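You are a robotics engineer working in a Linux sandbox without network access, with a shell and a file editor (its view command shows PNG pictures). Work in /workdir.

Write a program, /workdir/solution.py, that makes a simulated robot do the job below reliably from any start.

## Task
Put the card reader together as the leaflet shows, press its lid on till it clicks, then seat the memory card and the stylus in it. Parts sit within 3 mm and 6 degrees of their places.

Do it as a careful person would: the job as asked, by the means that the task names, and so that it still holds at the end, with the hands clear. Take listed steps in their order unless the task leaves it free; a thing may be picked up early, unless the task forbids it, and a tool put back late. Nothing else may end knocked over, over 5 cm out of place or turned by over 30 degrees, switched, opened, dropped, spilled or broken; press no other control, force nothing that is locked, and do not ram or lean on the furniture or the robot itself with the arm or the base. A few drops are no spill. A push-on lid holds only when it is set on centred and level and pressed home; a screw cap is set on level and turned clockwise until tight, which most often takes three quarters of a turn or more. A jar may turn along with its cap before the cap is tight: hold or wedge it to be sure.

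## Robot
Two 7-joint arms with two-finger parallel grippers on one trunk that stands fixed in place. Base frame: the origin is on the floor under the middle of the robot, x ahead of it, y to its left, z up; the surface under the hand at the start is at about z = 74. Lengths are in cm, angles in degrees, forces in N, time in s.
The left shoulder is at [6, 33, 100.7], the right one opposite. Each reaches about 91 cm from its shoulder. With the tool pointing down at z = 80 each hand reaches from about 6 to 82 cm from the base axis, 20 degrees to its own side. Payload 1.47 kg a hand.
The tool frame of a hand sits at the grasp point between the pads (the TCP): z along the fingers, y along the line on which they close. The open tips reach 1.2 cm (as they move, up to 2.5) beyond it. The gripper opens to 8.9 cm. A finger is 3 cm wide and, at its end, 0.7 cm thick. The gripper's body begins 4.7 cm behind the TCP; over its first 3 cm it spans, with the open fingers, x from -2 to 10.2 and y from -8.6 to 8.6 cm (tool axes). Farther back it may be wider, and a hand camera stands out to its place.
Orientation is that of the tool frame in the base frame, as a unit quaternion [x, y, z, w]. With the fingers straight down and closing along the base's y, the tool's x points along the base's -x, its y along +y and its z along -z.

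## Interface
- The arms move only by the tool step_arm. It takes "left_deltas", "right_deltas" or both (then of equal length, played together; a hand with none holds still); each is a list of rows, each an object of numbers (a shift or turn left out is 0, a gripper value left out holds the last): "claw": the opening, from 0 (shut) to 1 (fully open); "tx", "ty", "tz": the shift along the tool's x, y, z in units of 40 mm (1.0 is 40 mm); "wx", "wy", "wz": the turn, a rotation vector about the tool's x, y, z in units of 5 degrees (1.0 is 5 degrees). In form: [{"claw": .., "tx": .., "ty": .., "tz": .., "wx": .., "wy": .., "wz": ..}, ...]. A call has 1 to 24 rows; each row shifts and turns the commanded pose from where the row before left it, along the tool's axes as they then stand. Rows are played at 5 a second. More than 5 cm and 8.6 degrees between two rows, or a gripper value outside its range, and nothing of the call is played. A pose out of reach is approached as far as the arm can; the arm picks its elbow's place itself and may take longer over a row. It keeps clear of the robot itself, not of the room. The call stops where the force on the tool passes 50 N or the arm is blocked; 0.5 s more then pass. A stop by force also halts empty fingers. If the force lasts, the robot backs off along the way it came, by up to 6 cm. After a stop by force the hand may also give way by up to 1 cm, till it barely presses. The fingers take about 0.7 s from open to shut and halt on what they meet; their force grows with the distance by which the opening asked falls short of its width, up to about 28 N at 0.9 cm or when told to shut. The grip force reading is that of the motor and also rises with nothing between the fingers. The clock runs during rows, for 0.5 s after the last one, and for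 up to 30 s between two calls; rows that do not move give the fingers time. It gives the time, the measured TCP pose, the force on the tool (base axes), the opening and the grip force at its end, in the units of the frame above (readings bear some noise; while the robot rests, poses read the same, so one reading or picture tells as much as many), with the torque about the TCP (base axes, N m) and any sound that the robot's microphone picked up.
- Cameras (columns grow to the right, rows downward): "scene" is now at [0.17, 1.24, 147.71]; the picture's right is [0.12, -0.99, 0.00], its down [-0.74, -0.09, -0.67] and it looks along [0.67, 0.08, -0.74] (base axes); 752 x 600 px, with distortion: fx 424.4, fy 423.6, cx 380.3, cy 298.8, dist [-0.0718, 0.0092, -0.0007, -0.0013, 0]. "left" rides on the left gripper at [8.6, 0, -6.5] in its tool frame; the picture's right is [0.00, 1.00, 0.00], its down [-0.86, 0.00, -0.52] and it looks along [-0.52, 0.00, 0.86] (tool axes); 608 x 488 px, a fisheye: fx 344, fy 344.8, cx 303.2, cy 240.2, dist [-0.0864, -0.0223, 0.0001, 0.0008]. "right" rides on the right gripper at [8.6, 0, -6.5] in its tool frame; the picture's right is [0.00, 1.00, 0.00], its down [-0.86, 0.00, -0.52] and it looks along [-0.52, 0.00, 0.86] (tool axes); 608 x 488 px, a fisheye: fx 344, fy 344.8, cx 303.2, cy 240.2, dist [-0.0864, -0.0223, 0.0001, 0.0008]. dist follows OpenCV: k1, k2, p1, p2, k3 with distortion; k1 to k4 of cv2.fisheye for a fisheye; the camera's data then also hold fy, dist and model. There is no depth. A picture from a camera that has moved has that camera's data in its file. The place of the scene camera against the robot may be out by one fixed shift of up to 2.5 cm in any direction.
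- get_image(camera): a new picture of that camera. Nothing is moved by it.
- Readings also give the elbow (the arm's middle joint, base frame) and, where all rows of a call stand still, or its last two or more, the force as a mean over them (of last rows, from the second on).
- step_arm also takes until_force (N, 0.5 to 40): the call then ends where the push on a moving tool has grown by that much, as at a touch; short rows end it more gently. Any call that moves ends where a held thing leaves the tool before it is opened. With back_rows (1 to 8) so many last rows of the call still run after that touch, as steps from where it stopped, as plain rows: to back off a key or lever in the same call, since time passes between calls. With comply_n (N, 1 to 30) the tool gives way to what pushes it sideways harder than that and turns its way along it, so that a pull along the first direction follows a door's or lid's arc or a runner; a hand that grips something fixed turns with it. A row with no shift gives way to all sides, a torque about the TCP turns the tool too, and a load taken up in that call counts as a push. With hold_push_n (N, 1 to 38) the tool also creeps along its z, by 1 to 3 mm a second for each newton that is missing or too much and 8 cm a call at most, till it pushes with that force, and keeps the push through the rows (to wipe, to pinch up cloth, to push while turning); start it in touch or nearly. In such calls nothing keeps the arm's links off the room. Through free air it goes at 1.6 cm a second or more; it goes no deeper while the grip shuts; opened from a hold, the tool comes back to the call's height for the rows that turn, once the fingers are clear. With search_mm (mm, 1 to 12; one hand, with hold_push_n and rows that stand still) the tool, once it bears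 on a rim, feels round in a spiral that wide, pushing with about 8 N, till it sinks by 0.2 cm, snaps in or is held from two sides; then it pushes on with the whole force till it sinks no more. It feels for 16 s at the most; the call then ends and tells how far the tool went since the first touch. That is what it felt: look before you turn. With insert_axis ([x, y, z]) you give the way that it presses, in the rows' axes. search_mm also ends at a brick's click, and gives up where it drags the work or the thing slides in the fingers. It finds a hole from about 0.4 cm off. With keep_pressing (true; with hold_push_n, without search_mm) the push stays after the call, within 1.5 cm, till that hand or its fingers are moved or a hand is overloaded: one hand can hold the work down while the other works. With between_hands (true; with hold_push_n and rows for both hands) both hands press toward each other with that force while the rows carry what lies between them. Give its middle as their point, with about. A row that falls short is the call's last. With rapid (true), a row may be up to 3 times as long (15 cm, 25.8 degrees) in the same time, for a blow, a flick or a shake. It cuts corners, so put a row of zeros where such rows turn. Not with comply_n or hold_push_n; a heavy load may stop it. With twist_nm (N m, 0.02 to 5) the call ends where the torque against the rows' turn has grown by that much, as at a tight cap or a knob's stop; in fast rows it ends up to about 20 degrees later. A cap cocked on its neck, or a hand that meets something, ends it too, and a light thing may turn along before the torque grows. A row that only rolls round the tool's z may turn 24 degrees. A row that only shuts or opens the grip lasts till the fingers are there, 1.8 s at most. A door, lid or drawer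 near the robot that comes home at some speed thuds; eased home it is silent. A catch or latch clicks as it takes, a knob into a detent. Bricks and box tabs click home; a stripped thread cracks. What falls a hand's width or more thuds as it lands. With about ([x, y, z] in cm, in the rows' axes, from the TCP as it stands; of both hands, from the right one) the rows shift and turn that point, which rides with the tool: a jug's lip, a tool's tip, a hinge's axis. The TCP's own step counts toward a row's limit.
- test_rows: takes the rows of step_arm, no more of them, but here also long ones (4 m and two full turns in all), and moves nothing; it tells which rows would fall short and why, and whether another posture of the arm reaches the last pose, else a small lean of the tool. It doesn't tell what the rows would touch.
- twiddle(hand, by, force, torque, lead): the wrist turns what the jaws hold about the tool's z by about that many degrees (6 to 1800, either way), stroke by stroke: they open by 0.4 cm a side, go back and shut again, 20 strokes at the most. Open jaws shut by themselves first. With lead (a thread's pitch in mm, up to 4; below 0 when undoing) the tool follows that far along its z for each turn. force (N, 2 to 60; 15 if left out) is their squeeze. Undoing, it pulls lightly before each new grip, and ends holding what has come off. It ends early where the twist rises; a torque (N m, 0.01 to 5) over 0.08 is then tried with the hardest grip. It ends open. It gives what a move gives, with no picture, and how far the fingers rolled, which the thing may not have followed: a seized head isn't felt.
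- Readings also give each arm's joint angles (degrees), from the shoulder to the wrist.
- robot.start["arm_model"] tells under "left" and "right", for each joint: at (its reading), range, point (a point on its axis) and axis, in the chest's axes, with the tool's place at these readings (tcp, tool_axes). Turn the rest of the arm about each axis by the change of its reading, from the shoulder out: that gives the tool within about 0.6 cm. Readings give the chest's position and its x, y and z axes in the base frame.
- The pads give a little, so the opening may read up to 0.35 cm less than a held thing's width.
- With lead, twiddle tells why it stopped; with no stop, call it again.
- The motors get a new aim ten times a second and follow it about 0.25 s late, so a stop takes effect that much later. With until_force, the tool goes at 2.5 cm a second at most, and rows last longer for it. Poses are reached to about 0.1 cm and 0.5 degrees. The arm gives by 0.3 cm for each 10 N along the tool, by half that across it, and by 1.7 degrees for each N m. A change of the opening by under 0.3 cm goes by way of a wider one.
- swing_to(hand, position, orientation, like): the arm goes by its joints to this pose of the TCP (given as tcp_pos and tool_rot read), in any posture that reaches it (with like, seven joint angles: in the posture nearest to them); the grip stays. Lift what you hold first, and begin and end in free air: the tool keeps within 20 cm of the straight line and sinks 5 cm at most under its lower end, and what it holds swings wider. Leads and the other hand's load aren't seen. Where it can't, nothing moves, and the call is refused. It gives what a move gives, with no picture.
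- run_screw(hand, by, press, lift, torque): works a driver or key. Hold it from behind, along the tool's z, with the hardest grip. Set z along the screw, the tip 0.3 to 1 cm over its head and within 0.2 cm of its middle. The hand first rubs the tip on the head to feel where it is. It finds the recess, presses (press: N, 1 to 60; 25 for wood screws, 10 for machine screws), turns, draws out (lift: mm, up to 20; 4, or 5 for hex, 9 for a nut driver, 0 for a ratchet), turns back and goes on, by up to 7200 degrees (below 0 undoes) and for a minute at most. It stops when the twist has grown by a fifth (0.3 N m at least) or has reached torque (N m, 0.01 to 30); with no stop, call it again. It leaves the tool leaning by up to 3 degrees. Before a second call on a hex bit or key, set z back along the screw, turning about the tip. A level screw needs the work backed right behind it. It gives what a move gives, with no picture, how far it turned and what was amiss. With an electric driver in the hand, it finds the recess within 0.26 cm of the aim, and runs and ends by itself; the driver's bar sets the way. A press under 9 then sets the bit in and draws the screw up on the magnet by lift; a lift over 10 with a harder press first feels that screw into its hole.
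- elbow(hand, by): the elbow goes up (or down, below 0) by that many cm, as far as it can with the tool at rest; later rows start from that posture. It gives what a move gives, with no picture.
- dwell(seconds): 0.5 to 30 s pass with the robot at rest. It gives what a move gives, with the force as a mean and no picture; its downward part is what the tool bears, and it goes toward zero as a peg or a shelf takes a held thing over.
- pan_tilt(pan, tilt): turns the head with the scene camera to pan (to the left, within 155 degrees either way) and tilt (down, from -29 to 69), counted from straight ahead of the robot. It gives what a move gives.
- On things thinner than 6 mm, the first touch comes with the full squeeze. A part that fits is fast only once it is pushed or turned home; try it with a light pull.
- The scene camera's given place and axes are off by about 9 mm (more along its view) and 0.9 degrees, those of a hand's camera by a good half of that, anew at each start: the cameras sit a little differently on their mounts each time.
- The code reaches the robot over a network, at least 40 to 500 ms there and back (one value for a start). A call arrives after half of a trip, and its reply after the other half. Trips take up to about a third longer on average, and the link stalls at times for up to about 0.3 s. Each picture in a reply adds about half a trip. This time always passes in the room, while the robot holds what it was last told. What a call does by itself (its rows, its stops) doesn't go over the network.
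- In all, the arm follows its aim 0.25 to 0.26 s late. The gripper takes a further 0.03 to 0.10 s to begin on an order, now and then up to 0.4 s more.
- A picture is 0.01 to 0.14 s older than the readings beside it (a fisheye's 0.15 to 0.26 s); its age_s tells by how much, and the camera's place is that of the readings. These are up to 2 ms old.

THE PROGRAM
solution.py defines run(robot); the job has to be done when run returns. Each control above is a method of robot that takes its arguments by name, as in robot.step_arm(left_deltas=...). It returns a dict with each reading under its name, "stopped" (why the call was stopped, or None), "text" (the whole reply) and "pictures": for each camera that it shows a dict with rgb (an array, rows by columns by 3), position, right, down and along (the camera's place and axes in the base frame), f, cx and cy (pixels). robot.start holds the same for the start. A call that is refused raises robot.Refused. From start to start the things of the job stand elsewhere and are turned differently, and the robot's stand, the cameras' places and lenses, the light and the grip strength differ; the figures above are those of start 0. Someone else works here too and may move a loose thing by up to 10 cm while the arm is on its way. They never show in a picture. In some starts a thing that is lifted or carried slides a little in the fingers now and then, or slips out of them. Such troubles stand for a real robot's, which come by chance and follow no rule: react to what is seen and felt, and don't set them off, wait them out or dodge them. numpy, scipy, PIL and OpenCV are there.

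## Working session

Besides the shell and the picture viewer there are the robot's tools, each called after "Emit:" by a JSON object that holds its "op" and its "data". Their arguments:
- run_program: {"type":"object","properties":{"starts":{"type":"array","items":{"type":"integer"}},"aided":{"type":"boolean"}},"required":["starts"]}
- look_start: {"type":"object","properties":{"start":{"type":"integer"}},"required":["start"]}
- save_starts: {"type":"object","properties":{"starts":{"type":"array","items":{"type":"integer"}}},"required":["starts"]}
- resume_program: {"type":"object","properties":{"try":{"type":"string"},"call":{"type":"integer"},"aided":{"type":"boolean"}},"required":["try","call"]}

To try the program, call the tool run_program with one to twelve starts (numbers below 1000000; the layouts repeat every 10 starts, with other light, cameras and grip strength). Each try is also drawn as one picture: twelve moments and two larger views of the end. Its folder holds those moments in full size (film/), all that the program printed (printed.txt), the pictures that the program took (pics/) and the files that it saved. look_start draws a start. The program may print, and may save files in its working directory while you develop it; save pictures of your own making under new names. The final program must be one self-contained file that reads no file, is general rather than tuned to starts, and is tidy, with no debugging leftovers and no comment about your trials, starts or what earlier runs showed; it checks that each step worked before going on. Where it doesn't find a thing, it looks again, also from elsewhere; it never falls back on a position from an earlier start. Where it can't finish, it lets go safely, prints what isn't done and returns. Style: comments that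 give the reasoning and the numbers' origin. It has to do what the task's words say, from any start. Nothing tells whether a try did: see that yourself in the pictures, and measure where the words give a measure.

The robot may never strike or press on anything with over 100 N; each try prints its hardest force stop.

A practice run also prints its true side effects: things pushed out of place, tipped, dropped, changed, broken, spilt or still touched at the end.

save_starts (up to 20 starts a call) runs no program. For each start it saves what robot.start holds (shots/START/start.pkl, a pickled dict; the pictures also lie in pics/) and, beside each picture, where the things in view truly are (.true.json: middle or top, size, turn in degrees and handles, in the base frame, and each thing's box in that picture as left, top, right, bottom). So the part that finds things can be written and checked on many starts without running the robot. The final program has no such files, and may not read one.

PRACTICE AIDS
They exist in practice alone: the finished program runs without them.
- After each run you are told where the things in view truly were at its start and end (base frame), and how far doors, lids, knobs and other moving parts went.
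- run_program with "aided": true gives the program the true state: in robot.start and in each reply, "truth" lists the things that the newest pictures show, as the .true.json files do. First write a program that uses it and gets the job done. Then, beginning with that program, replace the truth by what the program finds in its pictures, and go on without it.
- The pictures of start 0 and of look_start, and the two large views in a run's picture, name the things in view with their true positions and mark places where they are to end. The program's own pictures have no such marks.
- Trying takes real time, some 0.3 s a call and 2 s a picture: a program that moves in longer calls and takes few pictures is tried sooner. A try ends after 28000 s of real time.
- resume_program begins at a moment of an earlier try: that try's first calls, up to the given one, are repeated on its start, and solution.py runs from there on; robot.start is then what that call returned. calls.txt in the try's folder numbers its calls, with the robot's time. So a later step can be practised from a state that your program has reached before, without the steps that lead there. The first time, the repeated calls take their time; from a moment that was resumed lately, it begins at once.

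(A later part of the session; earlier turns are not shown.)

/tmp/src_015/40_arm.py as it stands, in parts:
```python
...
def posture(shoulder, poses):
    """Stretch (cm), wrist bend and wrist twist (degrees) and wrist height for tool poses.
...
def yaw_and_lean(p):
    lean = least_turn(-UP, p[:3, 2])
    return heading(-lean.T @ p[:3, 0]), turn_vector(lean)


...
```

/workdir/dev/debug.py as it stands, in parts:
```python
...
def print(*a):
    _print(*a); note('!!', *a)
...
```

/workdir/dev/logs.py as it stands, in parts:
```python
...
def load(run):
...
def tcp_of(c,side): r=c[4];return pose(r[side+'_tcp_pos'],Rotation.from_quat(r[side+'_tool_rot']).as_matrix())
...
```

```bash
cd /workdir; for s in 13; do echo "=== $s"; grep -v '^\[2[0-9]\]    ' runs/016_start$s/notes.txt | cut -c1-200 | awk '/INJECTED card/{f=1} /advance stylus/{f=0} f' | grep -v -e swing_to -e '== adv' -e 'search card' | head -60;  grep -v '^\[2[0-9]\]    ' runs/016_start$s/notes.txt | cut -c1-200 | tail -42 | head -30; done; grep -B8 -A8 "fingers missed the shell" runs/016_start16/notes.txt | cut -c1-200;  grep -B5 -A8 "fingers missed the batt" runs/016_start18/notes.txt | cut -c1-200
```

```text
=== 13
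[308] !! INJECTED card at [52.23 -0.45 81.56] from reader [7.16 6.85 7.57] w 0.0
[308] !! card: the left arm did not arrive: injected: the held thing left the tool
[320]   found [54.15 -0.04 74.1 ] y96.9 t90.0 [52.56 -0.23 74.1 ] TRUE [52.5, -0.2, 74.1] y97.0 t90 cpu 10
[320] plan card  ('right', 'w2.40', 'cost 24.5', '', 'tilt 0->0', 'goal [48.39  9.2  74.11] y60.0 t90.0') cpu 10
[330]    stop {'until_force': 3.0} [52.43 -0.09 76.5 ] F [0.4, 0.2, 1.2] w 3.08 stopped in row 8 (right hand): touch
[332] !! card: the fingers missed the card
[345]   found [54.2   0.59 74.11] y-83.4 t90.0 [52.61  0.41 74.11] TRUE [52.5, 0.5, 74.1] y-84.0 t90 cpu 9
[345] plan card  ('left', 'w2.40', 'cost 15.2', 'final', 'tilt 45->45', 'goal [43.43 -6.15 76.22] y1.0 t0.0') cpu 10
[348]     elbow left [-94.1, -22.6, 141.6, 131.2, -78.2, 24.2, 130.8]
[348]    TEXT ['left hand out of reach, approached as far as the arm can: row 1']
[351]     elbow left [-113.1, -28.8, 160.9, 116.4, -72.3, 29.5, 121.5]
[351]    TEXT ['left hand out of reach, approached as far as the arm can: row 1']
[354]     elbow left [-123.7, -21.3, 167.7, 126.2, -85.9, 29.7, 129.3]
[354]    TEXT ['left hand out of reach, approached as far as the arm can: row 1']
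[357]     elbow left [-117.0, -25.3, 158.7, 124.1, -85.8, 25.1, 130.7]
[357]    TEXT ['left hand out of reach, approached as far as the arm can: row 1']
[359]    stop {'until_force': 3.0} [50.68  0.36 76.79] F [-0.2, 0.5, 0.8] w 3.07 stopped in row 8 (left hand): touch
[360] picked card [54.14  0.53 74.11] y-83.6 t90.0 w 2.41 vs plan mm[0. 2. 0.] deg[0. 0. 0.]
[361]  beside [ 3.11  1.08 -3.93] cpu 0.3
[362]    TEXT ['left hand out of reach, approached as far as the arm can: row 14 (row 14: joint 7 at its end (1 is at the shoulder); short by 0.1 cm and 3.0 degrees)']
[364] !! INJECTED card at [46.87  1.1  80.1 ] from reader [1.82 8.42 6.11] w 0.0
[364] !! card: the left arm did not arrive: injected: the held thing left the tool
[366]    TEXT ['left hand out of reach, approached as far as the arm can: row 5 (row 5: joint 7 at its end (1 is at the shoulder); short by 0.5 cm and 1.0 degrees)']
[369]    TEXT ['left hand out of reach, approached as far as the arm can: row 2 (row 2: joint 7 at its end (1 is at the shoulder); short by 0.6 cm and 6.0 degrees)']
[370]     elbow left [-146.5, -20.8, 168.4, 129.5, -88.7, -18.6, 174.2]
[370]    TEXT ['left hand out of reach, approached as far as the arm can: row 1']
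[371]    TEXT ['left hand out of reach, approached as far as the arm can: row 2 (row 2: joint 7 at its end (1 is at the shoulder); short by 0.7 cm and 6.0 degrees)']
[372]     elbow left [-146.5, -20.8, 168.4, 129.5, -88.7, -18.6, 174.2]
[372]    TEXT ['left hand out of reach, approached as far as the arm can: row 1']
[373]    TEXT ['left hand out of reach, approached as far as the arm can: row 2 (row 2: joint 7 at its end (1 is at the shoulder); short by 0.7 cm and 6.0 degrees)']
[374]     elbow left [-146.0, -20.9, 168.1, 128.8, -90.9, -18.2, 176.5]
[374]    TEXT ['left hand out of reach, approached as far as the arm can: row 1']
[374] !! card: the left arm did not arrive: fell short
[376]    TEXT ['left hand out of reach, approached as far as the arm can: row 6 (row 6: joint 7 at its end (1 is at the shoulder); short by 0.7 cm and 2.0 degrees)']
[379]    TEXT ['left hand out of reach, approached as far as the arm can: row 2 (row 2: joint 7 at its end (1 is at the shoulder); short by 0.5 cm and 6.0 degrees)']
[380]     elbow left [-146.8, -17.6, 169.0, 130.4, -91.0, -17.3, 176.1]
[380]    TEXT ['left hand out of reach, approached as far as the arm can: row 1']
[381]    TEXT ['left hand out of reach, approached as far as the arm can: row 2 (row 2: joint 7 at its end (1 is at the shoulder); short by 0.5 cm and 6.0 degrees)']
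[382]     elbow left [-146.8, -17.6, 169.0, 130.7, -90.3, -17.3, 175.4]
[382]    TEXT ['left hand out of reach, approached as far as the arm can: row 1']
[383]    TEXT ['left hand out of reach, approached as far as the arm can: row 2 (row 2: joint 7 at its end (1 is at the shoulder); short by 0.5 cm and 6.0 degrees)']
[384]     elbow left [-146.4, -17.5, 168.8, 130.6, -90.9, -16.8, 176.5]
[384]    TEXT ['left hand out of reach, approached as far as the arm can: row 1']
[384] !! card: the left arm did not arrive: fell short
[386]    TEXT ['left hand out of reach, approached as far as the arm can: row 3 (row 3: joint 7 at its end (1 is at the shoulder); short by 0.6 cm and 1.0 degrees)']
[389]    TEXT ['left hand out of reach, approached as far as the arm can: row 2 (row 2: joint 7 at its end (1 is at the shoulder); short by 0.4 cm and 6.0 degrees)']
[390]     elbow left [-145.8, -16.4, 168.3, 131.2, -91.0, -16.6, 176.5]
[390]    TEXT ['left hand out of reach, approached as far as the arm can: row 1']
[391]    TEXT ['left hand out of reach, approached as far as the arm can: row 2 (row 2: joint 7 at its end (1 is at the shoulder); short by 0.4 cm and 6.0 degrees)']
[392]     elbow left [-145.8, -16.5, 168.3, 131.3, -90.5, -16.6, 176.0]
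[392]    TEXT ['left hand out of reach, approached as far as the arm can: row 1']
[393]    TEXT ['left hand out of reach, approached as far as the arm can: row 2 (row 2: joint 7 at its end (1 is at the shoulder); short by 0.4 cm and 6.0 degrees)']
[394]     elbow left [-145.3, -16.3, 168.1, 131.4, -90.5, -15.8, 176.5]
[394]    TEXT ['left hand out of reach, approached as far as the arm can: row 1']
[394] !! card: the left arm did not arrive: fell short
[396]    TEXT ['left hand out of reach, approached as far as the arm can: row 3 (row 3: joint 7 at its end (1 is at the shoulder); short by 0.6 cm and 1.0 degrees)']
[399]    TEXT ['left hand out of reach, approached as far as the arm can: row 2 (row 2: joint 7 at its end (1 is at the shoulder); short by 0.4 cm and 6.0 degrees)']
[400]     elbow left [-144.8, -15.4, 167.6, 131.7, -90.5, -15.6, 176.4]
[400]    TEXT ['left hand out of reach, approached as far as the arm can: row 1']
[401]    TEXT ['left hand out of reach, approached as far as the arm can: row 2 (row 2: joint 7 at its end (1 is at the shoulder); short by 0.4 cm and 6.0 degrees)']
[458] == advance card lost {'card'} t 971
[458] search card
[459]    TEXT ['left hand out of reach, approached as far as the arm can: row 2 (row 2: joint 3 at its end (1 is at the shoulder); short by 0.4 cm and 6.0 degrees)']
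[460]     elbow left [-147.3, -8.1, 175.0, 142.4, -55.1, -9.0, 142.8]
[460]    TEXT ['left hand out of reach, approached as far as the arm can: row 1']
[462]     elbow left [-126.7, -24.3, 169.4, 105.7, -17.2, 56.4, 113.8]
[462]    TEXT ['left hand out of reach, approached as far as the arm can: row 1']
[465]     swing_to left [-27.8, -3.0, -1.0, 119.3, 0.0, 63.6, -86.7]
[469]   found [49.34 -0.7  74.11] y-147.0 t90.0 [50.21 -2.04 74.11] TRUE [50.2, -1.9, 74.1] y-147.0 t90 cpu 9
[469] == advance card lost set() t 988
[469] plan card  ('right', 'w2.40', 'cost 25.0', '', 'tilt 20->20', 'goal [48.39  9.2  74.11] y60.0 t90.0') cpu 11
[479]    stop {'until_force': 3.0} [49.9  -1.53 76.86] F [0.1, 0.4, 1.3] w 3.07 stopped in row 4 (right hand): touch
[480] picked card [49.37 -0.63 74.1 ] y-147.1 t90.0 w 2.39 vs plan mm[-0. -1. -0.] deg[-0. -0.  0.]
[484]   fit set_down card 0.80/220
[485]    stop {'until_force': 3.0} [47.58  9.67 76.89] F [0.5, -0.2, 0.6] w 2.39 stopped in row 12 (right hand): touch
[489] set down; goal [48.39  9.2  74.11] y60.0 t90.0 lost set()
[489] == advance card lost set() t 988
[489] plan card  ('right', 'w2.40', 'cost 15.3', 'final', 'tilt 65->25', 'goal [43.41 -6.17 76.22] y1.0 t0.0') cpu 7
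[500]    stop {'until_force': 3.0} [44.68 11.42 76.43] F [-1.0, -1.5, 1.4] w 3.09 stopped in row 5 (right hand): touch
[501] picked card [48.61  9.06 74.1 ] y59.9 t90.0 w 2.39 vs plan mm[ 0.  -0.6  0. ] deg[ 0. -0. -0.]
[502]  beside [-5.67 -1.1   2.  ] cpu 0.3
[504]  watcher [ 9.65  7.01 12.35] tool y [-1.   -0.02  0.  ] twist -80 56
[506]   fit sight card 0.87/358 lid 0.79/787
[506]  sight held mm[-0.2  0.3 -0.1] deg[0.  0.3 0.3] reader mm[-0.4  1.8  0. ] deg[-0.   0.  -0.1] home [43.39 -8.39 79.45]
[508]    stop {'until_force': 3.0} [43.39 -8.45 80.33] F [-0.2, -0.1, 0.4] w 2.39 stopped in row 24 (right hand): touch
[509]    stop {'until_force': 8} [43.44 -8.4  80.34] F [-0.2, -0.4, 1.8] w 2.39 stopped in row 6 (right hand): touch
[509]  inserted at [43.44 -8.4  80.34]
[514]   fit inspect card 0.94/236 lid 0.89/916
[514] inspect card True [0.08 0.02 0.92 1.38] lost set() seated ['shell', 'board', 'battery', 'sleeve', 'button', 'pipe', 'lid']
[514] == advance stylus lost set() t 1083
[2]     swing_to left [-19.9, -3.0, -8.6, 119.4, -0.6, 63.4, -86.0]
[4]     swing_to right [-27.3, -2.9, -1.3, 119.2, -0.3, 63.6, -86.5]
[22] things lid [65.1  31.35 73.99] y160.7 t0.0; battery [50.43 10.75 74.  ] y56.4 t0.0; board [52.   18.78 74.  ] y-179.1 t0.0; button [ 40.6  -24.94  74.  ] y9.7 t0.0; pipe [ 64.13 -15.5   74.  ] y-
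[22]    lost set() cpu 44
[22] mounts [ 0.17  0.2  -0.9   0.19  0.01  0.26] [ 0.1   0.53 -0.61 -0.45 -0.49 -0.16]
[22] == advance shell lost set() t 40
[22] plan shell  ('left', 'w5.00', 'cost 3.8', 'final', 'tilt 0->0', 'goal [46. -2. 74.] y0.0 t0.0') cpu 1
[34] !! shell: the fingers missed the shell
[38] == advance shell lost {'shell'} t 117
[38] search shell
[45]   found [70.92 -5.53 74.  ] y47.0 t0.0 [70.92 -5.53 74.65] TRUE [70.9, -5.5, 74.6] y47.0 t0 cpu 4
[45] == advance shell lost set() t 129
[45] plan shell  ('right', 'w5.00', 'cost 4.2', 'final', 'tilt 0->0', 'goal [46. -2. 74.] y180.0 t0.0') cpu 0
[55] picked shell [70.91 -5.53 73.99] y46.9 t0.0 w 5.05 vs plan mm[-0.  -0.  -1.1] deg[-0.  0. -0.]
[58]   fit set_down shell 0.59/445
[59]    stop {'until_force': 3.0} [47.63 -1.95 76.94] F [0.3, 0.5, 0.2] w 5.05 stopped in row 11 (right hand): touch
[85]  inserted at [40.87 -0.77 78.02]
[90]   fit inspect board 0.81/941 shell 0.71/746
[90] inspect board True [0.03 0.02 0.48 0.2 ] lost set() seated ['shell']
[90] == advance battery lost set() t 233
[90] plan battery  ('left', 'w2.80', 'cost 4.4', 'final', 'tilt 0->0', 'goal [46.63 -2.77 74.27] y-0.1 t0.0') cpu 3
[103] !! battery: the fingers missed the battery
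[107] == advance battery lost {'battery'} t 268
[107] search battery
[113]   found [77.73 32.32 74.  ] y39.1 t0.0 [77.73 32.32 74.9 ] TRUE [77.8, 32.2, 74.9] y40.0 t0 cpu 3
[113] == advance battery lost set() t 278
[113] plan battery  ('left', 'w2.80', 'cost 4.6', 'final', 'tilt 15->15', 'goal [46.63 -2.77 74.27] y179.9 t0.0') cpu 1
[124] picked battery [77.74 32.22 74.  ] y39.6 t0.0 w 2.80 vs plan mm[ 0.  -0.  -0.1] deg[ 0. -0. -0.]
[125]  beside [ 5.48 -0.01 -2.74] cpu 0.2
[129]  watcher [ -2.99 -18.62  13.2 ] tool y [-0. -1.  0.] twist 36 -65
```

```bash
cd /workdir; cat > dev/t39.py <<'E'
from logs import *
run,side=sys.argv[1],sys.argv[2];V,C=load(run);sh=np.array([6,33*(1 if side=='left' else -1),100.7]);last=None
for n in range(int(sys.argv[3]),int(sys.argv[4])+1):
    c=C[n];r=c[4]
    if side+'_tcp_pos' not in r: continue
    J=np.array(r[side+'_joint angles'])
    if last is not None and np.abs(J-last).max()<2: continue
    last=J;p=tcp_of(c,side);y,l=yaw_and_lean(p)
    print(n,c[2][:5],p[:3,3].round(0),'yaw %.0f'%y,'z',p[:3,2].round(2),J.round(0),'model',np.round(posture(sh,p)),'elbow',np.round(r[side+'_elbow']))
E
OMP_NUM_THREADS=1 python dev/t39.py 016_start13 left 330 372; OMP_NUM_THREADS=1 python dev/t39.py 016_start13 left 440 466; OMP_NUM_THREADS=1 python dev/t39.py 016_start18 left 338 380; python - <<'E'
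import pickle
d=pickle.load(open('/workdir/shots/20/start.pkl','rb'));print(d['arm_model']['left']['range'])
E
```

```text
330 step_ [46. 55. 97.] yaw 122 z [ 0. -0. -1.] [-33.  -3.   4. 119.   0.  64. -87.] model [ 43.  64. -87. 122.] elbow [  9.  34. 130.]
339 step_ [55. 11. 85.] yaw 90 z [-0.   -0.32 -0.95] [ -6.  20.  25. 117.  16.  40. -84.] model [ 45.  43. -91. 109.] elbow [ 20.  32. 127.]
341 step_ [46. 58. 97.] yaw 122 z [-0.  0. -1.] [-31.  -0.  -1. 116.  -0.  64. -90.] model [ 45.  64. -90. 122.] elbow [ 11.  35. 130.]
347 step_ [45. -0. 80.] yaw -174 z [ 0.7   0.08 -0.71] [-59. -52. 116. 138.  27.   3.  53.] model [ 39.  36. 133. 102.] elbow [ -3.  10. 117.]
348 elbow [45. -0. 80.] yaw -174 z [ 0.7   0.08 -0.71] [-94. -23. 142. 131. -78.  24. 131.] model [ 39.  36. 133. 102.] elbow [ 10.  18. 126.]
350 step_ [50. -6. 81.] yaw -174 z [ 0.7   0.08 -0.71] [-101.  -32.  147.  117.  -65.   24.  118.] model [ 45.  37. 124. 101.] elbow [ 12.  15. 123.]
351 elbow [50. -6. 81.] yaw -174 z [ 0.7   0.08 -0.71] [-113.  -29.  161.  116.  -72.   30.  122.] model [ 45.  37. 124. 101.] elbow [ 15.  17. 124.]
353 step_ [49.  0. 81.] yaw -174 z [ 0.7   0.08 -0.71] [-105.  -24.  148.  126.  -80.   23.  128.] model [ 41.  34. 129. 102.] elbow [ 13.  18. 126.]
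354 elbow [49.  0. 81.] yaw -174 z [ 0.7   0.08 -0.71] [-124.  -21.  168.  126.  -86.   30.  129.] model [ 40.  34. 130. 102.] elbow [ 15.  21. 126.]
356 step_ [50.  0. 80.] yaw -174 z [ 0.7   0.08 -0.71] [-117.  -25.  159.  124.  -86.   25.  131.] model [ 41.  33. 131. 101.] elbow [ 15.  19. 125.]
358 step_ [51.  0. 77.] yaw -174 z [ 0.7   0.08 -0.71] [-110.  -31.  151.  122.  -87.   20.  136.] model [ 42.  33. 135.  98.] elbow [ 15.  16. 123.]
362 step_ [47.  1. 80.] yaw -123 z [ 0.32 -0.42 -0.85] [-143.  -24.  164.  128.  -89.  -21.  176.] model [34.  7. 52. 99.] elbow [ 20.  24. 125.]
366 step_ [47.  1. 82.] yaw -123 z [ 0.34 -0.43 -0.84] [-143.  -21.  164.  129.  -89.  -20.  175.] model [33.  7. 61. 99.] elbow [ 19.  25. 126.]
369 step_ [47.  1. 82.] yaw -123 z [ 0.35 -0.42 -0.84] [-146.  -21.  168.  129.  -89.  -19.  174.] model [33.  8. 65. 99.] elbow [ 19.  25. 126.]
440 elbow [46.  2. 86.] yaw -123 z [ 0.43 -0.4  -0.81] [-148.  -11.  172.  134.  -91.  -12.  176.] model [  42.    4. -136.  108.] elbow [ 16.  28. 128.]
443 step_ [46.  2. 86.] yaw -123 z [ 0.43 -0.39 -0.81] [-151.  -10.  175.  136.  -82.  -11.  167.] model [  43.    5. -119.  109.] elbow [ 15.  28. 128.]
451 step_ [46.  2. 86.] yaw -123 z [ 0.44 -0.38 -0.81] [-149.  -10.  174.  139.  -73.  -10.  159.] model [  43.   -7. -107.  110.] elbow [ 15.  28. 129.]
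453 step_ [46.  2. 86.] yaw -122 z [ 0.44 -0.37 -0.82] [-147.   -9.  174.  141.  -62.   -9.  149.] model [ 44.  -9. -91. 110.] elbow [ 14.  28. 129.]
456 step_ [46.  2. 86.] yaw -122 z [ 0.45 -0.37 -0.82] [-150.   -8.  176.  141.  -61.   -9.  148.] model [ 44.  -9. -91. 110.] elbow [ 14.  29. 129.]
459 step_ [46.  2. 86.] yaw -122 z [ 0.44 -0.37 -0.82] [-147.   -8.  175.  142.  -55.   -9.  143.] model [ 44.  -9. -89. 110.] elbow [ 14.  28. 129.]
461 step_ [49.  0. 85.] yaw -120 z [ 0.16  0.29 -0.94] [-111.  -27.  152.  106.   -8.   55.  107.] model [ 49.  58. 117. 110.] elbow [ 14.  18. 125.]
462 elbow [49.  0. 85.] yaw -120 z [ 0.16  0.29 -0.94] [-127.  -24.  169.  106.  -17.   56.  114.] model [ 49.  58. 117. 110.] elbow [ 17.  20. 126.]
464 step_ [46. 58. 98.] yaw 122 z [-0.    0.01 -1.  ] [-117.   23.   94.  114.  -25.   70.  -70.] model [ 45.  64. -89. 122.] elbow [  6.  45. 128.]
465 swing [46. 55. 97.] yaw 122 z [ 0. -0. -1.] [-28.  -3.  -1. 119.   0.  64. -87.] model [ 43.  64. -87. 122.] elbow [  9.  35. 130.]
339 step_ [46. 58. 97.] yaw 122 z [-0.01  0.01 -1.  ] [-28.   0.  -4. 115.  -0.  64. -89.] model [ 45.  64. -89. 122.] elbow [ 10.  36. 130.]
342 step_ [ 47. -11.  82.] yaw -173 z [ 0.81  0.11 -0.57] [-58. -70. 112. 118.  20.  17.  69.] model [ 46.  50. 133. 101.] elbow [ -5.   7. 109.]
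343 elbow [ 47. -11.  82.] yaw -173 z [ 0.81  0.11 -0.58] [-99. -33. 156. 113. -73.  40. 130.] model [ 46.  50. 132. 101.] elbow [ 11.  14. 123.]
345 step_ [50. -4. 80.] yaw -173 z [ 0.81  0.11 -0.58] [-98. -33. 147. 120. -82.  31. 138.] model [ 43.  45. 139.  99.] elbow [ 12.  14. 123.]
346 elbow [50. -4. 80.] yaw -173 z [ 0.81  0.11 -0.58] [-106.  -30.  157.  120.  -86.   36.  139.] model [ 43.  45. 139.  99.] elbow [ 13.  15. 123.]
348 step_ [ 50. -10.  80.] yaw -173 z [ 0.81  0.11 -0.58] [-99. -40. 150. 108. -71.  33. 129.] model [ 48.  47. 133.  99.] elbow [ 12.  11. 120.]
349 elbow [ 50. -10.  80.] yaw -173 z [ 0.81  0.11 -0.58] [-107.  -38.  160.  108.  -77.   38.  131.] model [ 48.  47. 133.  99.] elbow [ 14.  12. 121.]
351 step_ [ 52. -10.  79.] yaw -173 z [ 0.81  0.1  -0.57] [-105.  -41.  155.  107.  -77.   34.  132.] model [ 49.  46. 134.  97.] elbow [ 14.  12. 120.]
352 elbow [ 52. -10.  79.] yaw -173 z [ 0.82  0.1  -0.57] [-113.  -39.  165.  106.  -82.   39.  134.] model [ 49.  46. 134.  97.] elbow [ 16.  13. 121.]
353 step_ [ 52. -10.  77.] yaw -173 z [ 0.81  0.1  -0.57] [-102.  -45.  151.  105.  -74.   31.  134.] model [ 49.  46. 136.  95.] elbow [ 14.  10. 118.]
359 step_ [43.  7. 83.] yaw -90 z [ 0.   -0.58 -0.82] [-121.   -7.  147.  139.   68.   39.   60.] model [ 34.  35.  62. 106.] elbow [ 13.  28. 129.]
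360 step_ [44.  7. 79.] yaw -90 z [ 0.   -0.58 -0.82] [-122.  -15.  147.  137.   77.   40.   51.] model [ 35.  33.  53. 102.] elbow [ 15.  24. 128.]
365 step_ [43.  2. 82.] yaw -90 z [ 0.   -0.58 -0.82] [-118.  -13.  150.  136.   75.   36.   60.] model [ 36.  31.  62. 104.] elbow [ 13.  24. 128.]
367 step_ [43.  2. 81.] yaw -90 z [ 0.   -0.58 -0.82] [-115.  -15.  147.  135.   78.   37.   58.] model [ 36.  30.  60. 103.] elbow [ 13.  23. 128.]
368 step_ [43.  2. 79.] yaw -90 z [-0.   -0.58 -0.82] [-115.  -18.  147.  135.   81.   38.   55.] model [ 36.  30.  57. 102.] elbow [ 14.  22. 127.]
371 step_ [43.  2. 82.] yaw -90 z [ 0.   -0.58 -0.81] [-112.  -14.  145.  136.   76.   38.   59.] model [ 36.  31.  62. 104.] elbow [ 13.  24. 128.]
372 step_ [43.  2. 83.] yaw -90 z [ 0.   -0.58 -0.81] [-111.  -11.  143.  136.   73.   37.   62.] model [ 36.  32.  65. 105.] elbow [ 13.  25. 128.]
376 step_ [63. -6. 83.] yaw 127 z [-0.02 -0.9  -0.44] [-139.  -52.  149.   87.  100.   75.  -90.] model [ 55.  59. -90.  98.] elbow [ 27.  18. 116.]
377 step_ [64. -6. 81.] yaw 121 z [-0.02 -0.9  -0.43] [-140.  -57.  150.   84.  102.   76.  -97.] model [ 56.  60. -98.  96.] elbow [ 28.  18. 113.]
378 elbow [64. -6. 81.] yaw 121 z [-0.03 -0.9  -0.43] [-145.  -55.  157.   84.   98.   72.  -97.] model [ 56.  60. -97.  96.] elbow [ 29.  19. 113.]
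380 step_ [72. -7. 82.] yaw 121 z [-0.03 -0.9  -0.43] [-148.  -73.  145.   52.  104.   79.  -81.] model [ 63.  65. -81.  96.] elbow [ 33.  20. 105.]
[[-175.0, 175.0], [-116.0, 118.0], [-175.0, 175.0], [-3.0, 181.0], [-175.0, 175.0], [-95.0, 178.0], [-175.0, 175.0]]
```

```bash
cd /workdir && ls && wc -l src/*.py && ls dev runs | head -120
```

```text
dev
notes.txt
pics
runs
shots
solution.py
src
start0
v
   202 src/10_geometry.py
   104 src/20_parts.py
    66 src/25_hand.py
   248 src/30_vision.py
   391 src/35_finding.py
   283 src/40_arm.py
   182 src/50_grasps.py
   196 src/60_cell.py
   540 src/70_job.py
  2212 total
dev:
30_old.txt
base.py
build.sh
c.py
c1.py
cfg.py
debug.py
e1.py
e2.py
e3.py
e4.py
ed.py
inject.py
leaflets.pkl
logs.py
m1.py
m2.py
m3.py
m4.py
m5.py
m6.py
m6left.pkl
m6right.pkl
m7.py
m7left.pkl
m7right.pkl
m8.py
mk006.py
mounts005.pkl
state.py
stats.py
sv.py
t1.py
t10.py
t11.py
t12.py
t13.py
t14.py
t15.py
t16.py
t17.py
t18.py
t19.py
t2.py
t20.py
t21.py
t22.py
t23.py
t24.py
t25.py
t26.py
t27.py
t28.py
t29.py
t3.py
t30.py
t31.py
t32.py
t33.py
t34.py
t35.py
t36.py
t37.py
t38.py
t39.py
t4.py
t5.py
t6.py
t7.py
t8.py
t9.py
things0.pkl
things1.pkl
things2.pkl
things3.pkl
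things4.pkl
things5.pkl
things6.pkl
things7.pkl
things8.pkl
things9.pkl
tools.py
top.py
vis.py
x1.py
x2.py
x3.py
x4.py
z.py
z2.py
z3.py

runs:
002_start0
003_start7
004_start6
005_start0
005_start1
005_start2
005_start3
005_start4
005_start5
005_start6
005_start7
005_start8
005_start9
006_start7
007_start7
008_start7
009_start0
009_start6
009_start7
010_start0
010_start1
010_start2
010_start3
010_start4
010_start8
011_start0
```

```bash
cd /workdir && cat src/10_geometry.py src/20_parts.py src/25_hand.py
```

```text
import collections
import contextlib
import copy
import functools
import itertools

import cv2
import numpy as np
from scipy.spatial import KDTree
from scipy.spatial.transform import Rotation

# ---------------------------------------------------------------------------
# Geometry. Lengths are in cm, angles in degrees, poses are 4 x 4 matrices.
# ---------------------------------------------------------------------------
TABLE = 74.0  # height of the work surface, from the robot's description
UP = np.array([0.0, 0.0, 1.0])


def pose(at=(0, 0, 0), rot=None):
    out = np.eye(4)
    out[:3, 3] = at
    if rot is not None:
        out[:3, :3] = rot
    return out


def spin(vector):
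    """Rotation matrix of a rotation vector given in degrees."""
    return cv2.Rodrigues(np.radians(np.asarray(vector, float)))[0]


def rx(angle):
    return spin([angle, 0, 0])


def ry(angle):
    return spin([0, angle, 0])


def rz(angle):
    return spin([0, 0, angle])


def turn_vector(rot):
    return np.degrees(Rotation.from_matrix(rot).as_rotvec())


def inverse(p):
    return pose(-p[:3, :3].T @ p[:3, 3], p[:3, :3].T)


def apply(p, points):
    return np.asarray(points, float) @ p[:3, :3].T + p[:3, 3]


def shifted(p, by):
    return pose(p[:3, 3] + by, p[:3, :3])


def raised(p, by):
    return shifted(p, by * UP)


def norm(vector, axis=None):
    return np.linalg.norm(vector, axis=axis)


def unit(vector):
    vector = np.asarray(vector, float)
    return vector / (np.linalg.norm(vector, axis=-1, keepdims=True) + 1e-12)


def angle_between(a, b):
    return np.degrees(np.arccos(np.clip(unit(a) @ unit(b), -1, 1)))


def wrap(angle):
    return (angle + 180) % 360 - 180


def heading(vector):
    return np.degrees(np.arctan2(vector[1], vector[0]))


def least_turn(a, b):
    """The smallest rotation that takes direction a to direction b."""
    axis = np.cross(a, b)
    if norm(axis) < 1e-9:
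        axis = np.cross(a, [0.6, 0.48, 0.64])
    return spin(unit(axis) * angle_between(a, b))


# ---------------------------------------------------------------------------
# Shapes: convex solids with convex cuts, good for ray casting and for edges.
# ---------------------------------------------------------------------------
def rect(x0, x1, y0, y1, corner=0.0):
    if not corner:
        return np.array([[x0, y0], [x1, y0], [x1, y1], [x0, y1]], float)
    c = corner
    return np.array([[x0 + c, y0], [x1 - c, y0], [x1, y0 + c], [x1, y1 - c],
                     [x1 - c, y1], [x0 + c, y1], [x0, y1 - c], [x0, y0 + c]], float)


def oblong(length, width, corner=0.0, x=0.0, y=0.0):
    return rect(x - length / 2, x + length / 2, y - width / 2, y + width / 2, corner)


def disc(diameter, x=0.0, y=0.0, sides=20):
    a = np.arange(sides) * 2 * np.pi / sides
    # The corners stand out a little, so that the polygon has the circle's mean radius.
    radius = diameter / 2 * (1 + (np.pi / sides) ** 2 / 3)
    return np.stack([x + radius * np.cos(a), y + radius * np.sin(a)], 1)


class Solid:
    """A convex body through a stack of (height, outline) rings."""

    def __init__(self, rings, colour=None, cuts=(), place=None):
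        self.colour, self.cuts = colour, list(cuts)
        v = np.array([np.c_[outline, np.full(len(outline), z)] for z, outline in rings])
        ahead = np.roll(v, -1, 1)
        side = unit(np.cross(ahead[:-1] - v[:-1] + ahead[1:] - v[1:], v[1:] - v[:-1]))
        cap = np.tile(UP, (1, v.shape[1], 1))
        faces = np.concatenate([-cap, side, cap])
        # An edge is its two ends and the normals of the faces that meet there.
        around = np.stack([v, ahead, faces[:-1], faces[1:]], 2).reshape(-1, 4, 3)
        upright = np.stack([v[:-1], v[1:], side, np.roll(side, 1, 1)], 2).reshape(-1, 4, 3)
        self.edges = np.concatenate([around, upright])
        self.normals = np.vstack([side.reshape(-1, 3), -UP, UP])
        on_face = np.vstack([v[:-1].reshape(-1, 3), v[0, 0], v[-1, 0]])
        self.corners = v.reshape(-1, 3)
        if place is not None:
            self.edges = self.edges @ place[:3, :3].T
            self.edges[:, :2] += place[:3, 3]
            self.normals = self.normals @ place[:3, :3].T
            on_face, self.corners = apply(place, on_face), apply(place, self.corners)
        self.offsets = (self.normals * on_face).sum(1)
        self.centre = self.corners.mean(0)
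        self.radius = norm(self.corners - self.centre, 1).max()

    def span(self, origin, rays):
        """Where each ray enters and leaves, and through which faces."""
        slope = rays @ self.normals.T
        slope[np.abs(slope) < 1e-9] = 1e-9
        t = (self.offsets - self.normals @ origin) / slope
        enter, leave = np.where(slope < 0, t, -np.inf), np.where(slope > 0, t, np.inf)
        first, last = enter.argmax(1), leave.argmin(1)
        rows = np.arange(len(rays))
        return enter[rows, first], leave[rows, last], first, last

    def outside(self, points):
        """About how far points lie outside the body, cuts left aside (inside: below 0)."""
        return (points @ self.normals.T - self.offsets).max(-1)


def prism(outline, z0, z1, colour=None, cuts=(), place=None):
    return Solid([(z0, outline), (z1, outline)], colour, cuts, place)


def turned(profile, colour=None, x=0.0, y=0.0, cuts=(), place=None, sides=20):
    """A round body from (height, diameter) pairs."""
    return Solid([(z, disc(d, x, y, sides)) for z, d in profile], colour, cuts, place)


class Shape:
    """Solids in a thing's own frame, with points along their edges to look for."""

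    def __init__(self, solids, spacing=0.15):
        self.solids = solids
        edges = np.concatenate([part.edges for s in solids for part in [s] + s.cuts])
        hollow = np.concatenate([np.full(len(part.edges), part is not s)
                                 for s in solids for part in [s] + s.cuts])
        count = np.maximum(1, np.round(norm(edges[:, 1] - edges[:, 0], 1) / spacing)).astype(int)
        self.edge = np.repeat(np.arange(len(edges)), count)
        self.share = np.concatenate([(np.arange(n) + 0.5) / n for n in count])
        e = edges[self.edge]
        self.points = e[:, 0] + self.share[:, None] * (e[:, 1] - e[:, 0])
        self.tangents, self.faces = unit(e[:, 1] - e[:, 0]), e[:, 2:]
        # Faces that meet at under 25 degrees are facets of a round surface.
        self.crease = (e[:, 2] * e[:, 3]).sum(1) < np.cos(np.radians(25))
        self.hollow = hollow[self.edge]
        self.corners = np.vstack([s.corners for s in solids])
        self.centre = (self.corners.min(0) + self.corners.max(0)) / 2
        self.radius = norm(self.corners - self.centre, 1).max()

    def cast(self, origin, rays):
        """Distance, surface normal and colour of what each ray meets first."""
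        depth = np.full(len(rays), np.inf)
        normal, colour = np.zeros((len(rays), 3)), np.zeros((len(rays), 3))
        for s in self.solids:
            to = s.centre - origin
            near = np.flatnonzero(to @ to - (rays @ to) ** 2 < s.radius ** 2)
            t, end, face, _ = s.span(origin, rays[near])
            met = (t < end) & (t > 0) & (t < depth[near])
            near, t, end, n = near[met], t[met], end[met], s.normals[face[met]]
            spans = [(cut, cut.span(origin, rays[near])) for cut in s.cuts]
            for cut, (t0, t1, _, last) in spans + spans[::-1]:
                through = (t0 < t + 1e-4) & (t < t1)
                t[through], n[through] = t1[through], -cut.normals[last[through]]
            met = (t < end - 1e-4) & (t < depth[near])
            depth[near[met]], normal[near[met]], colour[near[met]] = t[met], n[met], s.colour
        return depth, normal, colour


# ---------------------------------------------------------------------------
# The parts, measured in close-up pictures. Each has its origin in the middle of
# its foot; x runs along the reader toward the battery, y away from the buttons.
# Colours are those of a top face, as shares of the table's red, green and blue.
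# ---------------------------------------------------------------------------
GREY, BLACK, WHITE = (0.66, 0.66, 0.66), (0.27, 0.27, 0.27), (1.45, 1.42, 1.4)
GREEN, BLUE, RED, MINT = (0.42, 0.78, 0.48), (0.43, 0.7, 1.2), (1.35, 0.4, 0.38), (0.58, 1.25, 0.85)
BRASS, YELLOW, ORANGE = (1.15, 0.96, 0.52), (1.45, 1.2, 0.4), (1.05, 0.58, 0.38)
METAL = (np.nan,) * 3

BUTTON_AT, PIPE_AT, SLEEVE_AT, CARD_AT = (-2.7, -0.8), (-0.6, -0.9), (2.9, 1.5), (-1.6, 1.2)


def shell_shape():
    inner = oblong(8.58, 4.58)
    solids = [prism(oblong(9.6, 5.6, 0.1), 0, 0.3, GREY),
              prism(oblong(9.0, 5.0, 0.08), 0.3, 1.2, GREY, [prism(inner, 0.3, 1.2)]),
              prism(rect(1.5, 4.29, -2.29, 2.29), 0.3, 0.88, GREY,
                    [prism(oblong(2.48, 2.87, 0, 2.9, -0.8), 0.3, 0.88),
                     prism(disc(1.18, *SLEEVE_AT), 0.3, 0.88)])]
    solids += [prism(disc(0.7, x, y, 16), 0.3, 0.7, GREY) for x in (-3.7, 0.9) for y in (-1.7, 1.7)]
    solids += [turned([(0.7, 0.34), (1.22, 0.34), (1.3, 0.2)], GREY, x, y, sides=12)
               for x, y in ((-3.7, -1.7), (0.9, 1.7))]
    return Shape(solids)


def board_shape():
    holes = [prism(disc(0.42, 2.3 * s, 1.7 * s, 12), 0, 0.16) for s in (-1, 1)]
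    chips = [(2.17, 0.05, 0.7, 0.9), (-2.28, 0.45, 0.5, 0.5), (-0.8, 0.3, 0.8, 0.4)]
    return Shape([prism(oblong(5.5, 4.3, 0.08), 0, 0.16, GREEN, holes),
                  prism(oblong(3.0, 0.78, 0, -0.2, 1.2), 0.16, 1.58, METAL),
                  prism(oblong(2.48, 0.27, 0, -0.2, 1.2), 1.58, 1.585, BLACK),
                  prism(disc(1.4, 0.8, -0.9), 0.16, 0.8, BLACK,
                        [prism(disc(1.06, 0.8, -0.9), 0.16, 0.8)]),
                  prism(oblong(1.0, 1.0, 0, -1.3, -0.8), 0.16, 0.55, BLACK),
                  prism(disc(0.38, -1.3, -0.8, 12), 0.55, 1.11, (1.2, 1.2, 1.15))]
                 + [prism(oblong(a, b, 0, x, y), 0.16, 0.2, BLACK) for x, y, a, b in chips])


def lid_shape():
    # The holes are drawn as dark plugs under their bevels, which is how they look.
    holes = ((1.4, BUTTON_AT), (1.1, PIPE_AT), (1.2, SLEEVE_AT))
    bevels = [turned([(2.31, d), (2.4, d + 0.18)], None, *at) for d, at in holes]
    return Shape([prism(oblong(9.6, 5.6, 0.12), 0, 2.4, WHITE, bevels),
                  prism(oblong(2.6, 0.35, 0, *CARD_AT), 2.4, 2.405, BLACK)]
                 + [prism(disc(d, *at), 2.31, 2.315, BLACK) for d, at in holes])


def stylus_shape():
    cones = [turned([(1.37, 0.7), (1.96, 0.05)], BLACK, place=pose([0, 0, 5.79], ry(a)), sides=12)
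             for a in (90, -90)]
    return Shape([prism(disc(0.46, sides=16), 0, 3.82, METAL),
                  prism(oblong(1.37, 1.37, 0.08), 3.82, 5.01, BLACK),
                  prism(oblong(1.75, 1.94, 0.18), 5.01, 5.46, BLACK),
                  prism(oblong(2.75, 2.01, 0.25), 5.46, 6.9, BLACK)] + cones)


def leaflet_shape():
    # A sheet that leans back by 30 degrees; its origin is the middle of its lower edge.
    lean = pose([0, 0, 0.3], rx(-30))
    return Shape([prism(rect(-21, 21, 0, 0.3), 0, 30.2, (1.75, 1.68, 1.56), place=lean)], 0.5)


def holder_shape(plate, blocks):
    """An orange holder: a plate screwed to the table, with (length, x, height) blocks on it."""
    length, width = plate
    return Shape([prism(oblong(length, width), 0, 0.2, ORANGE)]
                 + [prism(oblong(a, width, 0, x), 0.2, z, ORANGE) for a, x, z in blocks], 0.25)


SHAPES = {
    'shell': shell_shape(),
    'board': board_shape(),
    'battery': Shape([Solid([(z, oblong(2.4 - b, 2.8 - b, 0.11 - b / 4)) for z, b in
                             ((0, 0.14), (0.07, 0), (1.73, 0), (1.8, 0.14))], BLUE)]),
    'sleeve': Shape([prism(disc(1.1), 0, 2.8, BRASS, [prism(disc(0.62, sides=12), 0, 2.8)])], 0.08),
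    'button': Shape([turned([(0, 1.28), (2.05, 1.28), (2.2, 1.0)], RED)], 0.08),
    'pipe': Shape([turned([(0, 0.8), (0.1, 0.98), (2.3, 0.98), (2.4, 0.8)], MINT)], 0.08),
    'lid': lid_shape(),
    'card': Shape([prism(oblong(2.4, 0.21), 0, 3.2, YELLOW),
                   prism(rect(-1.02, 1.02, -0.11, -0.1), 1.95, 3.05, WHITE)], 0.1),  # its label
    'stylus': stylus_shape(),
    'leaflet': leaflet_shape(),
    'rack': holder_shape((13.3, 2.55), [(10.9, 0, 0.95)]),
    'card holder': holder_shape((6.35, 1.95), [(3.55, 0, 1.23)]),
    'stand': holder_shape((8.3, 2.8), [(5.5, 0, 5.0)]),
    'cradle': holder_shape((6.2, 3.0), [(0.5, -1.35, 1.3), (0.5, 1.35, 1.3)]),
}

# In the leaflet's order: the part that takes each one up, its place there, and how far
# above that place it first meets something.
SEATS = {
    'board': ('shell', (-1.4, 0, 0.7), 0.6),
    'battery': ('shell', (2.9, -0.8, 0.3), 0.58),
    'sleeve': ('shell', (*SLEEVE_AT, 0.3), 0.58),
    'button': ('board', (-1.3, -0.8, 0.55), 0.56),
    'pipe': ('board', (0.8, -0.9, 0.16), 0.64),
    'lid': ('shell', (0, 0, 0.6), 0.65),
    'card': ('lid', (*CARD_AT, 0.4), 2.0),
    'stylus': ('lid', (*SLEEVE_AT, -0.3), 2.8),
}
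STEPS = ('shell',) + tuple(SEATS)


# ---------------------------------------------------------------------------
# The hand, in the tool's frame: the robot's description, and for the fingers
# what the hand's own camera shows of them.
# ---------------------------------------------------------------------------
DOWN = np.diag([-1.0, 1.0, -1.0])  # fingers down, camera toward the robot
FULL_OPENING = 8.88
PAD = 1.48  # half the width of a pad
FREE_SIGHT = ry(-19) @ UP  # from the camera to the middle of what the fingers leave of its picture


def tip_depth(opening):
    """How far the finger tips reach beyond the TCP: they swing on links 5.5 cm long."""
    return np.sqrt(5.5 ** 2 - (opening / 2 - 0.9) ** 2) - 2.95


def block(x0, x1, y0, y1, z0, z1):
    return prism(rect(x0, x1, min(y0, y1), max(y0, y1)), z0, z1, (0.1, 0.1, 0.1))


@functools.lru_cache(None)
def finger_shape(opening):
    """Plate, pad and rib of both fingers. They look 2.2 mm shorter than a touch shows them to be."""
    h, t = opening / 2, tip_depth(opening) - 0.22
    solids = []
    for s in (-1, 1):
        on_plate = pose([0, s * (h + 0.09), t - 1.82], np.eye(3)[[1, 2, 0]])
        solids += [block(-1.52, 1.52, s * (h + 0.16), s * (h + 0.74), t - 3.55, t),
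                   prism(oblong(3.72, 2 * PAD, 0.2), -0.07, 0.07, (0.1, 0.1, 0.1), place=on_plate),
                   block(-0.75, 0.75, s * (h + 0.74), s * (h + 1.42), t - 3.5, t - 0.96)]
    return Shape(solids)


@functools.lru_cache(None)
def knuckle_shape(opening):
    """Rough blocks round the links and the palm, which hide the bottom of the picture."""
    h, t = opening / 2, tip_depth(opening)
    return Shape([block(-1.9, 1.9, s * (h + 0.1), s * (h + 5), -7, t - 3.3) for s in (-1, 1)]
                 + [block(-2, 2, -7, 7, -8, -3.3)], 5)


def skin(x0, x1, y0, y1, z0, z1, spacing):
    """Points all over the outside of a block, and of its mirror image on the other finger."""
    ends = np.array([[x0, y0, z0], [x1, y1, z1]])
    steps = [np.linspace(a, b, int(np.ceil((b - a) / spacing)) + 1) for a, b in ends.T]
    points = np.stack(np.meshgrid(*steps), -1).reshape(-1, 3)
    points = points[(points[:, None] == ends).any((1, 2))]
    return np.vstack([points, points * [1, -1, 1]])


@functools.lru_cache(None)
def hand_points(width, opening):
    """Points on the fingers, their links and the hand's body, between two openings."""
    shut, wide = width / 2, opening / 2
    t = max(tip_depth(width), tip_depth(opening))
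    tips = np.vstack([skin(-1.52, 1.52, shut, wide + 0.74, t - 0.01, t, 0.3),
                      skin(-0.75, 0.75, wide + 0.9, wide + 1.42, t - 0.97, t - 0.96, 0.3)]
                     + [skin(x, x, shut, wide + 0.74, t - 3.6, t, 0.35) for x in (-1.52, 1.52)])
    links = np.vstack([skin(-1.3, 1.3, shut + 0.5, wide + 2.0, t - 5.3, t - 3.9, 0.7),
                       skin(-1.3, 1.3, wide + 2.0, wide + 3.4, t - 6.7, t - 5.3, 0.7)])
    body = np.vstack([skin(-1.5, 1.5, 0.7, max(wide + 3.7, 5.0), -8, -5.2, 1.4),  # palm
                      skin(2, 10.2, 0.6, 1.8, -11, -4.7, 1.4),  # camera
                      skin(-3.8, 3.8, 0.7, 5.5, -14, -7.7, 1.6),  # housing
                      skin(-4.5, 4.5, 1.5, 4.5, -29, -14, 3.0)])  # wrist
    return np.unique(tips, axis=0), links, body
```

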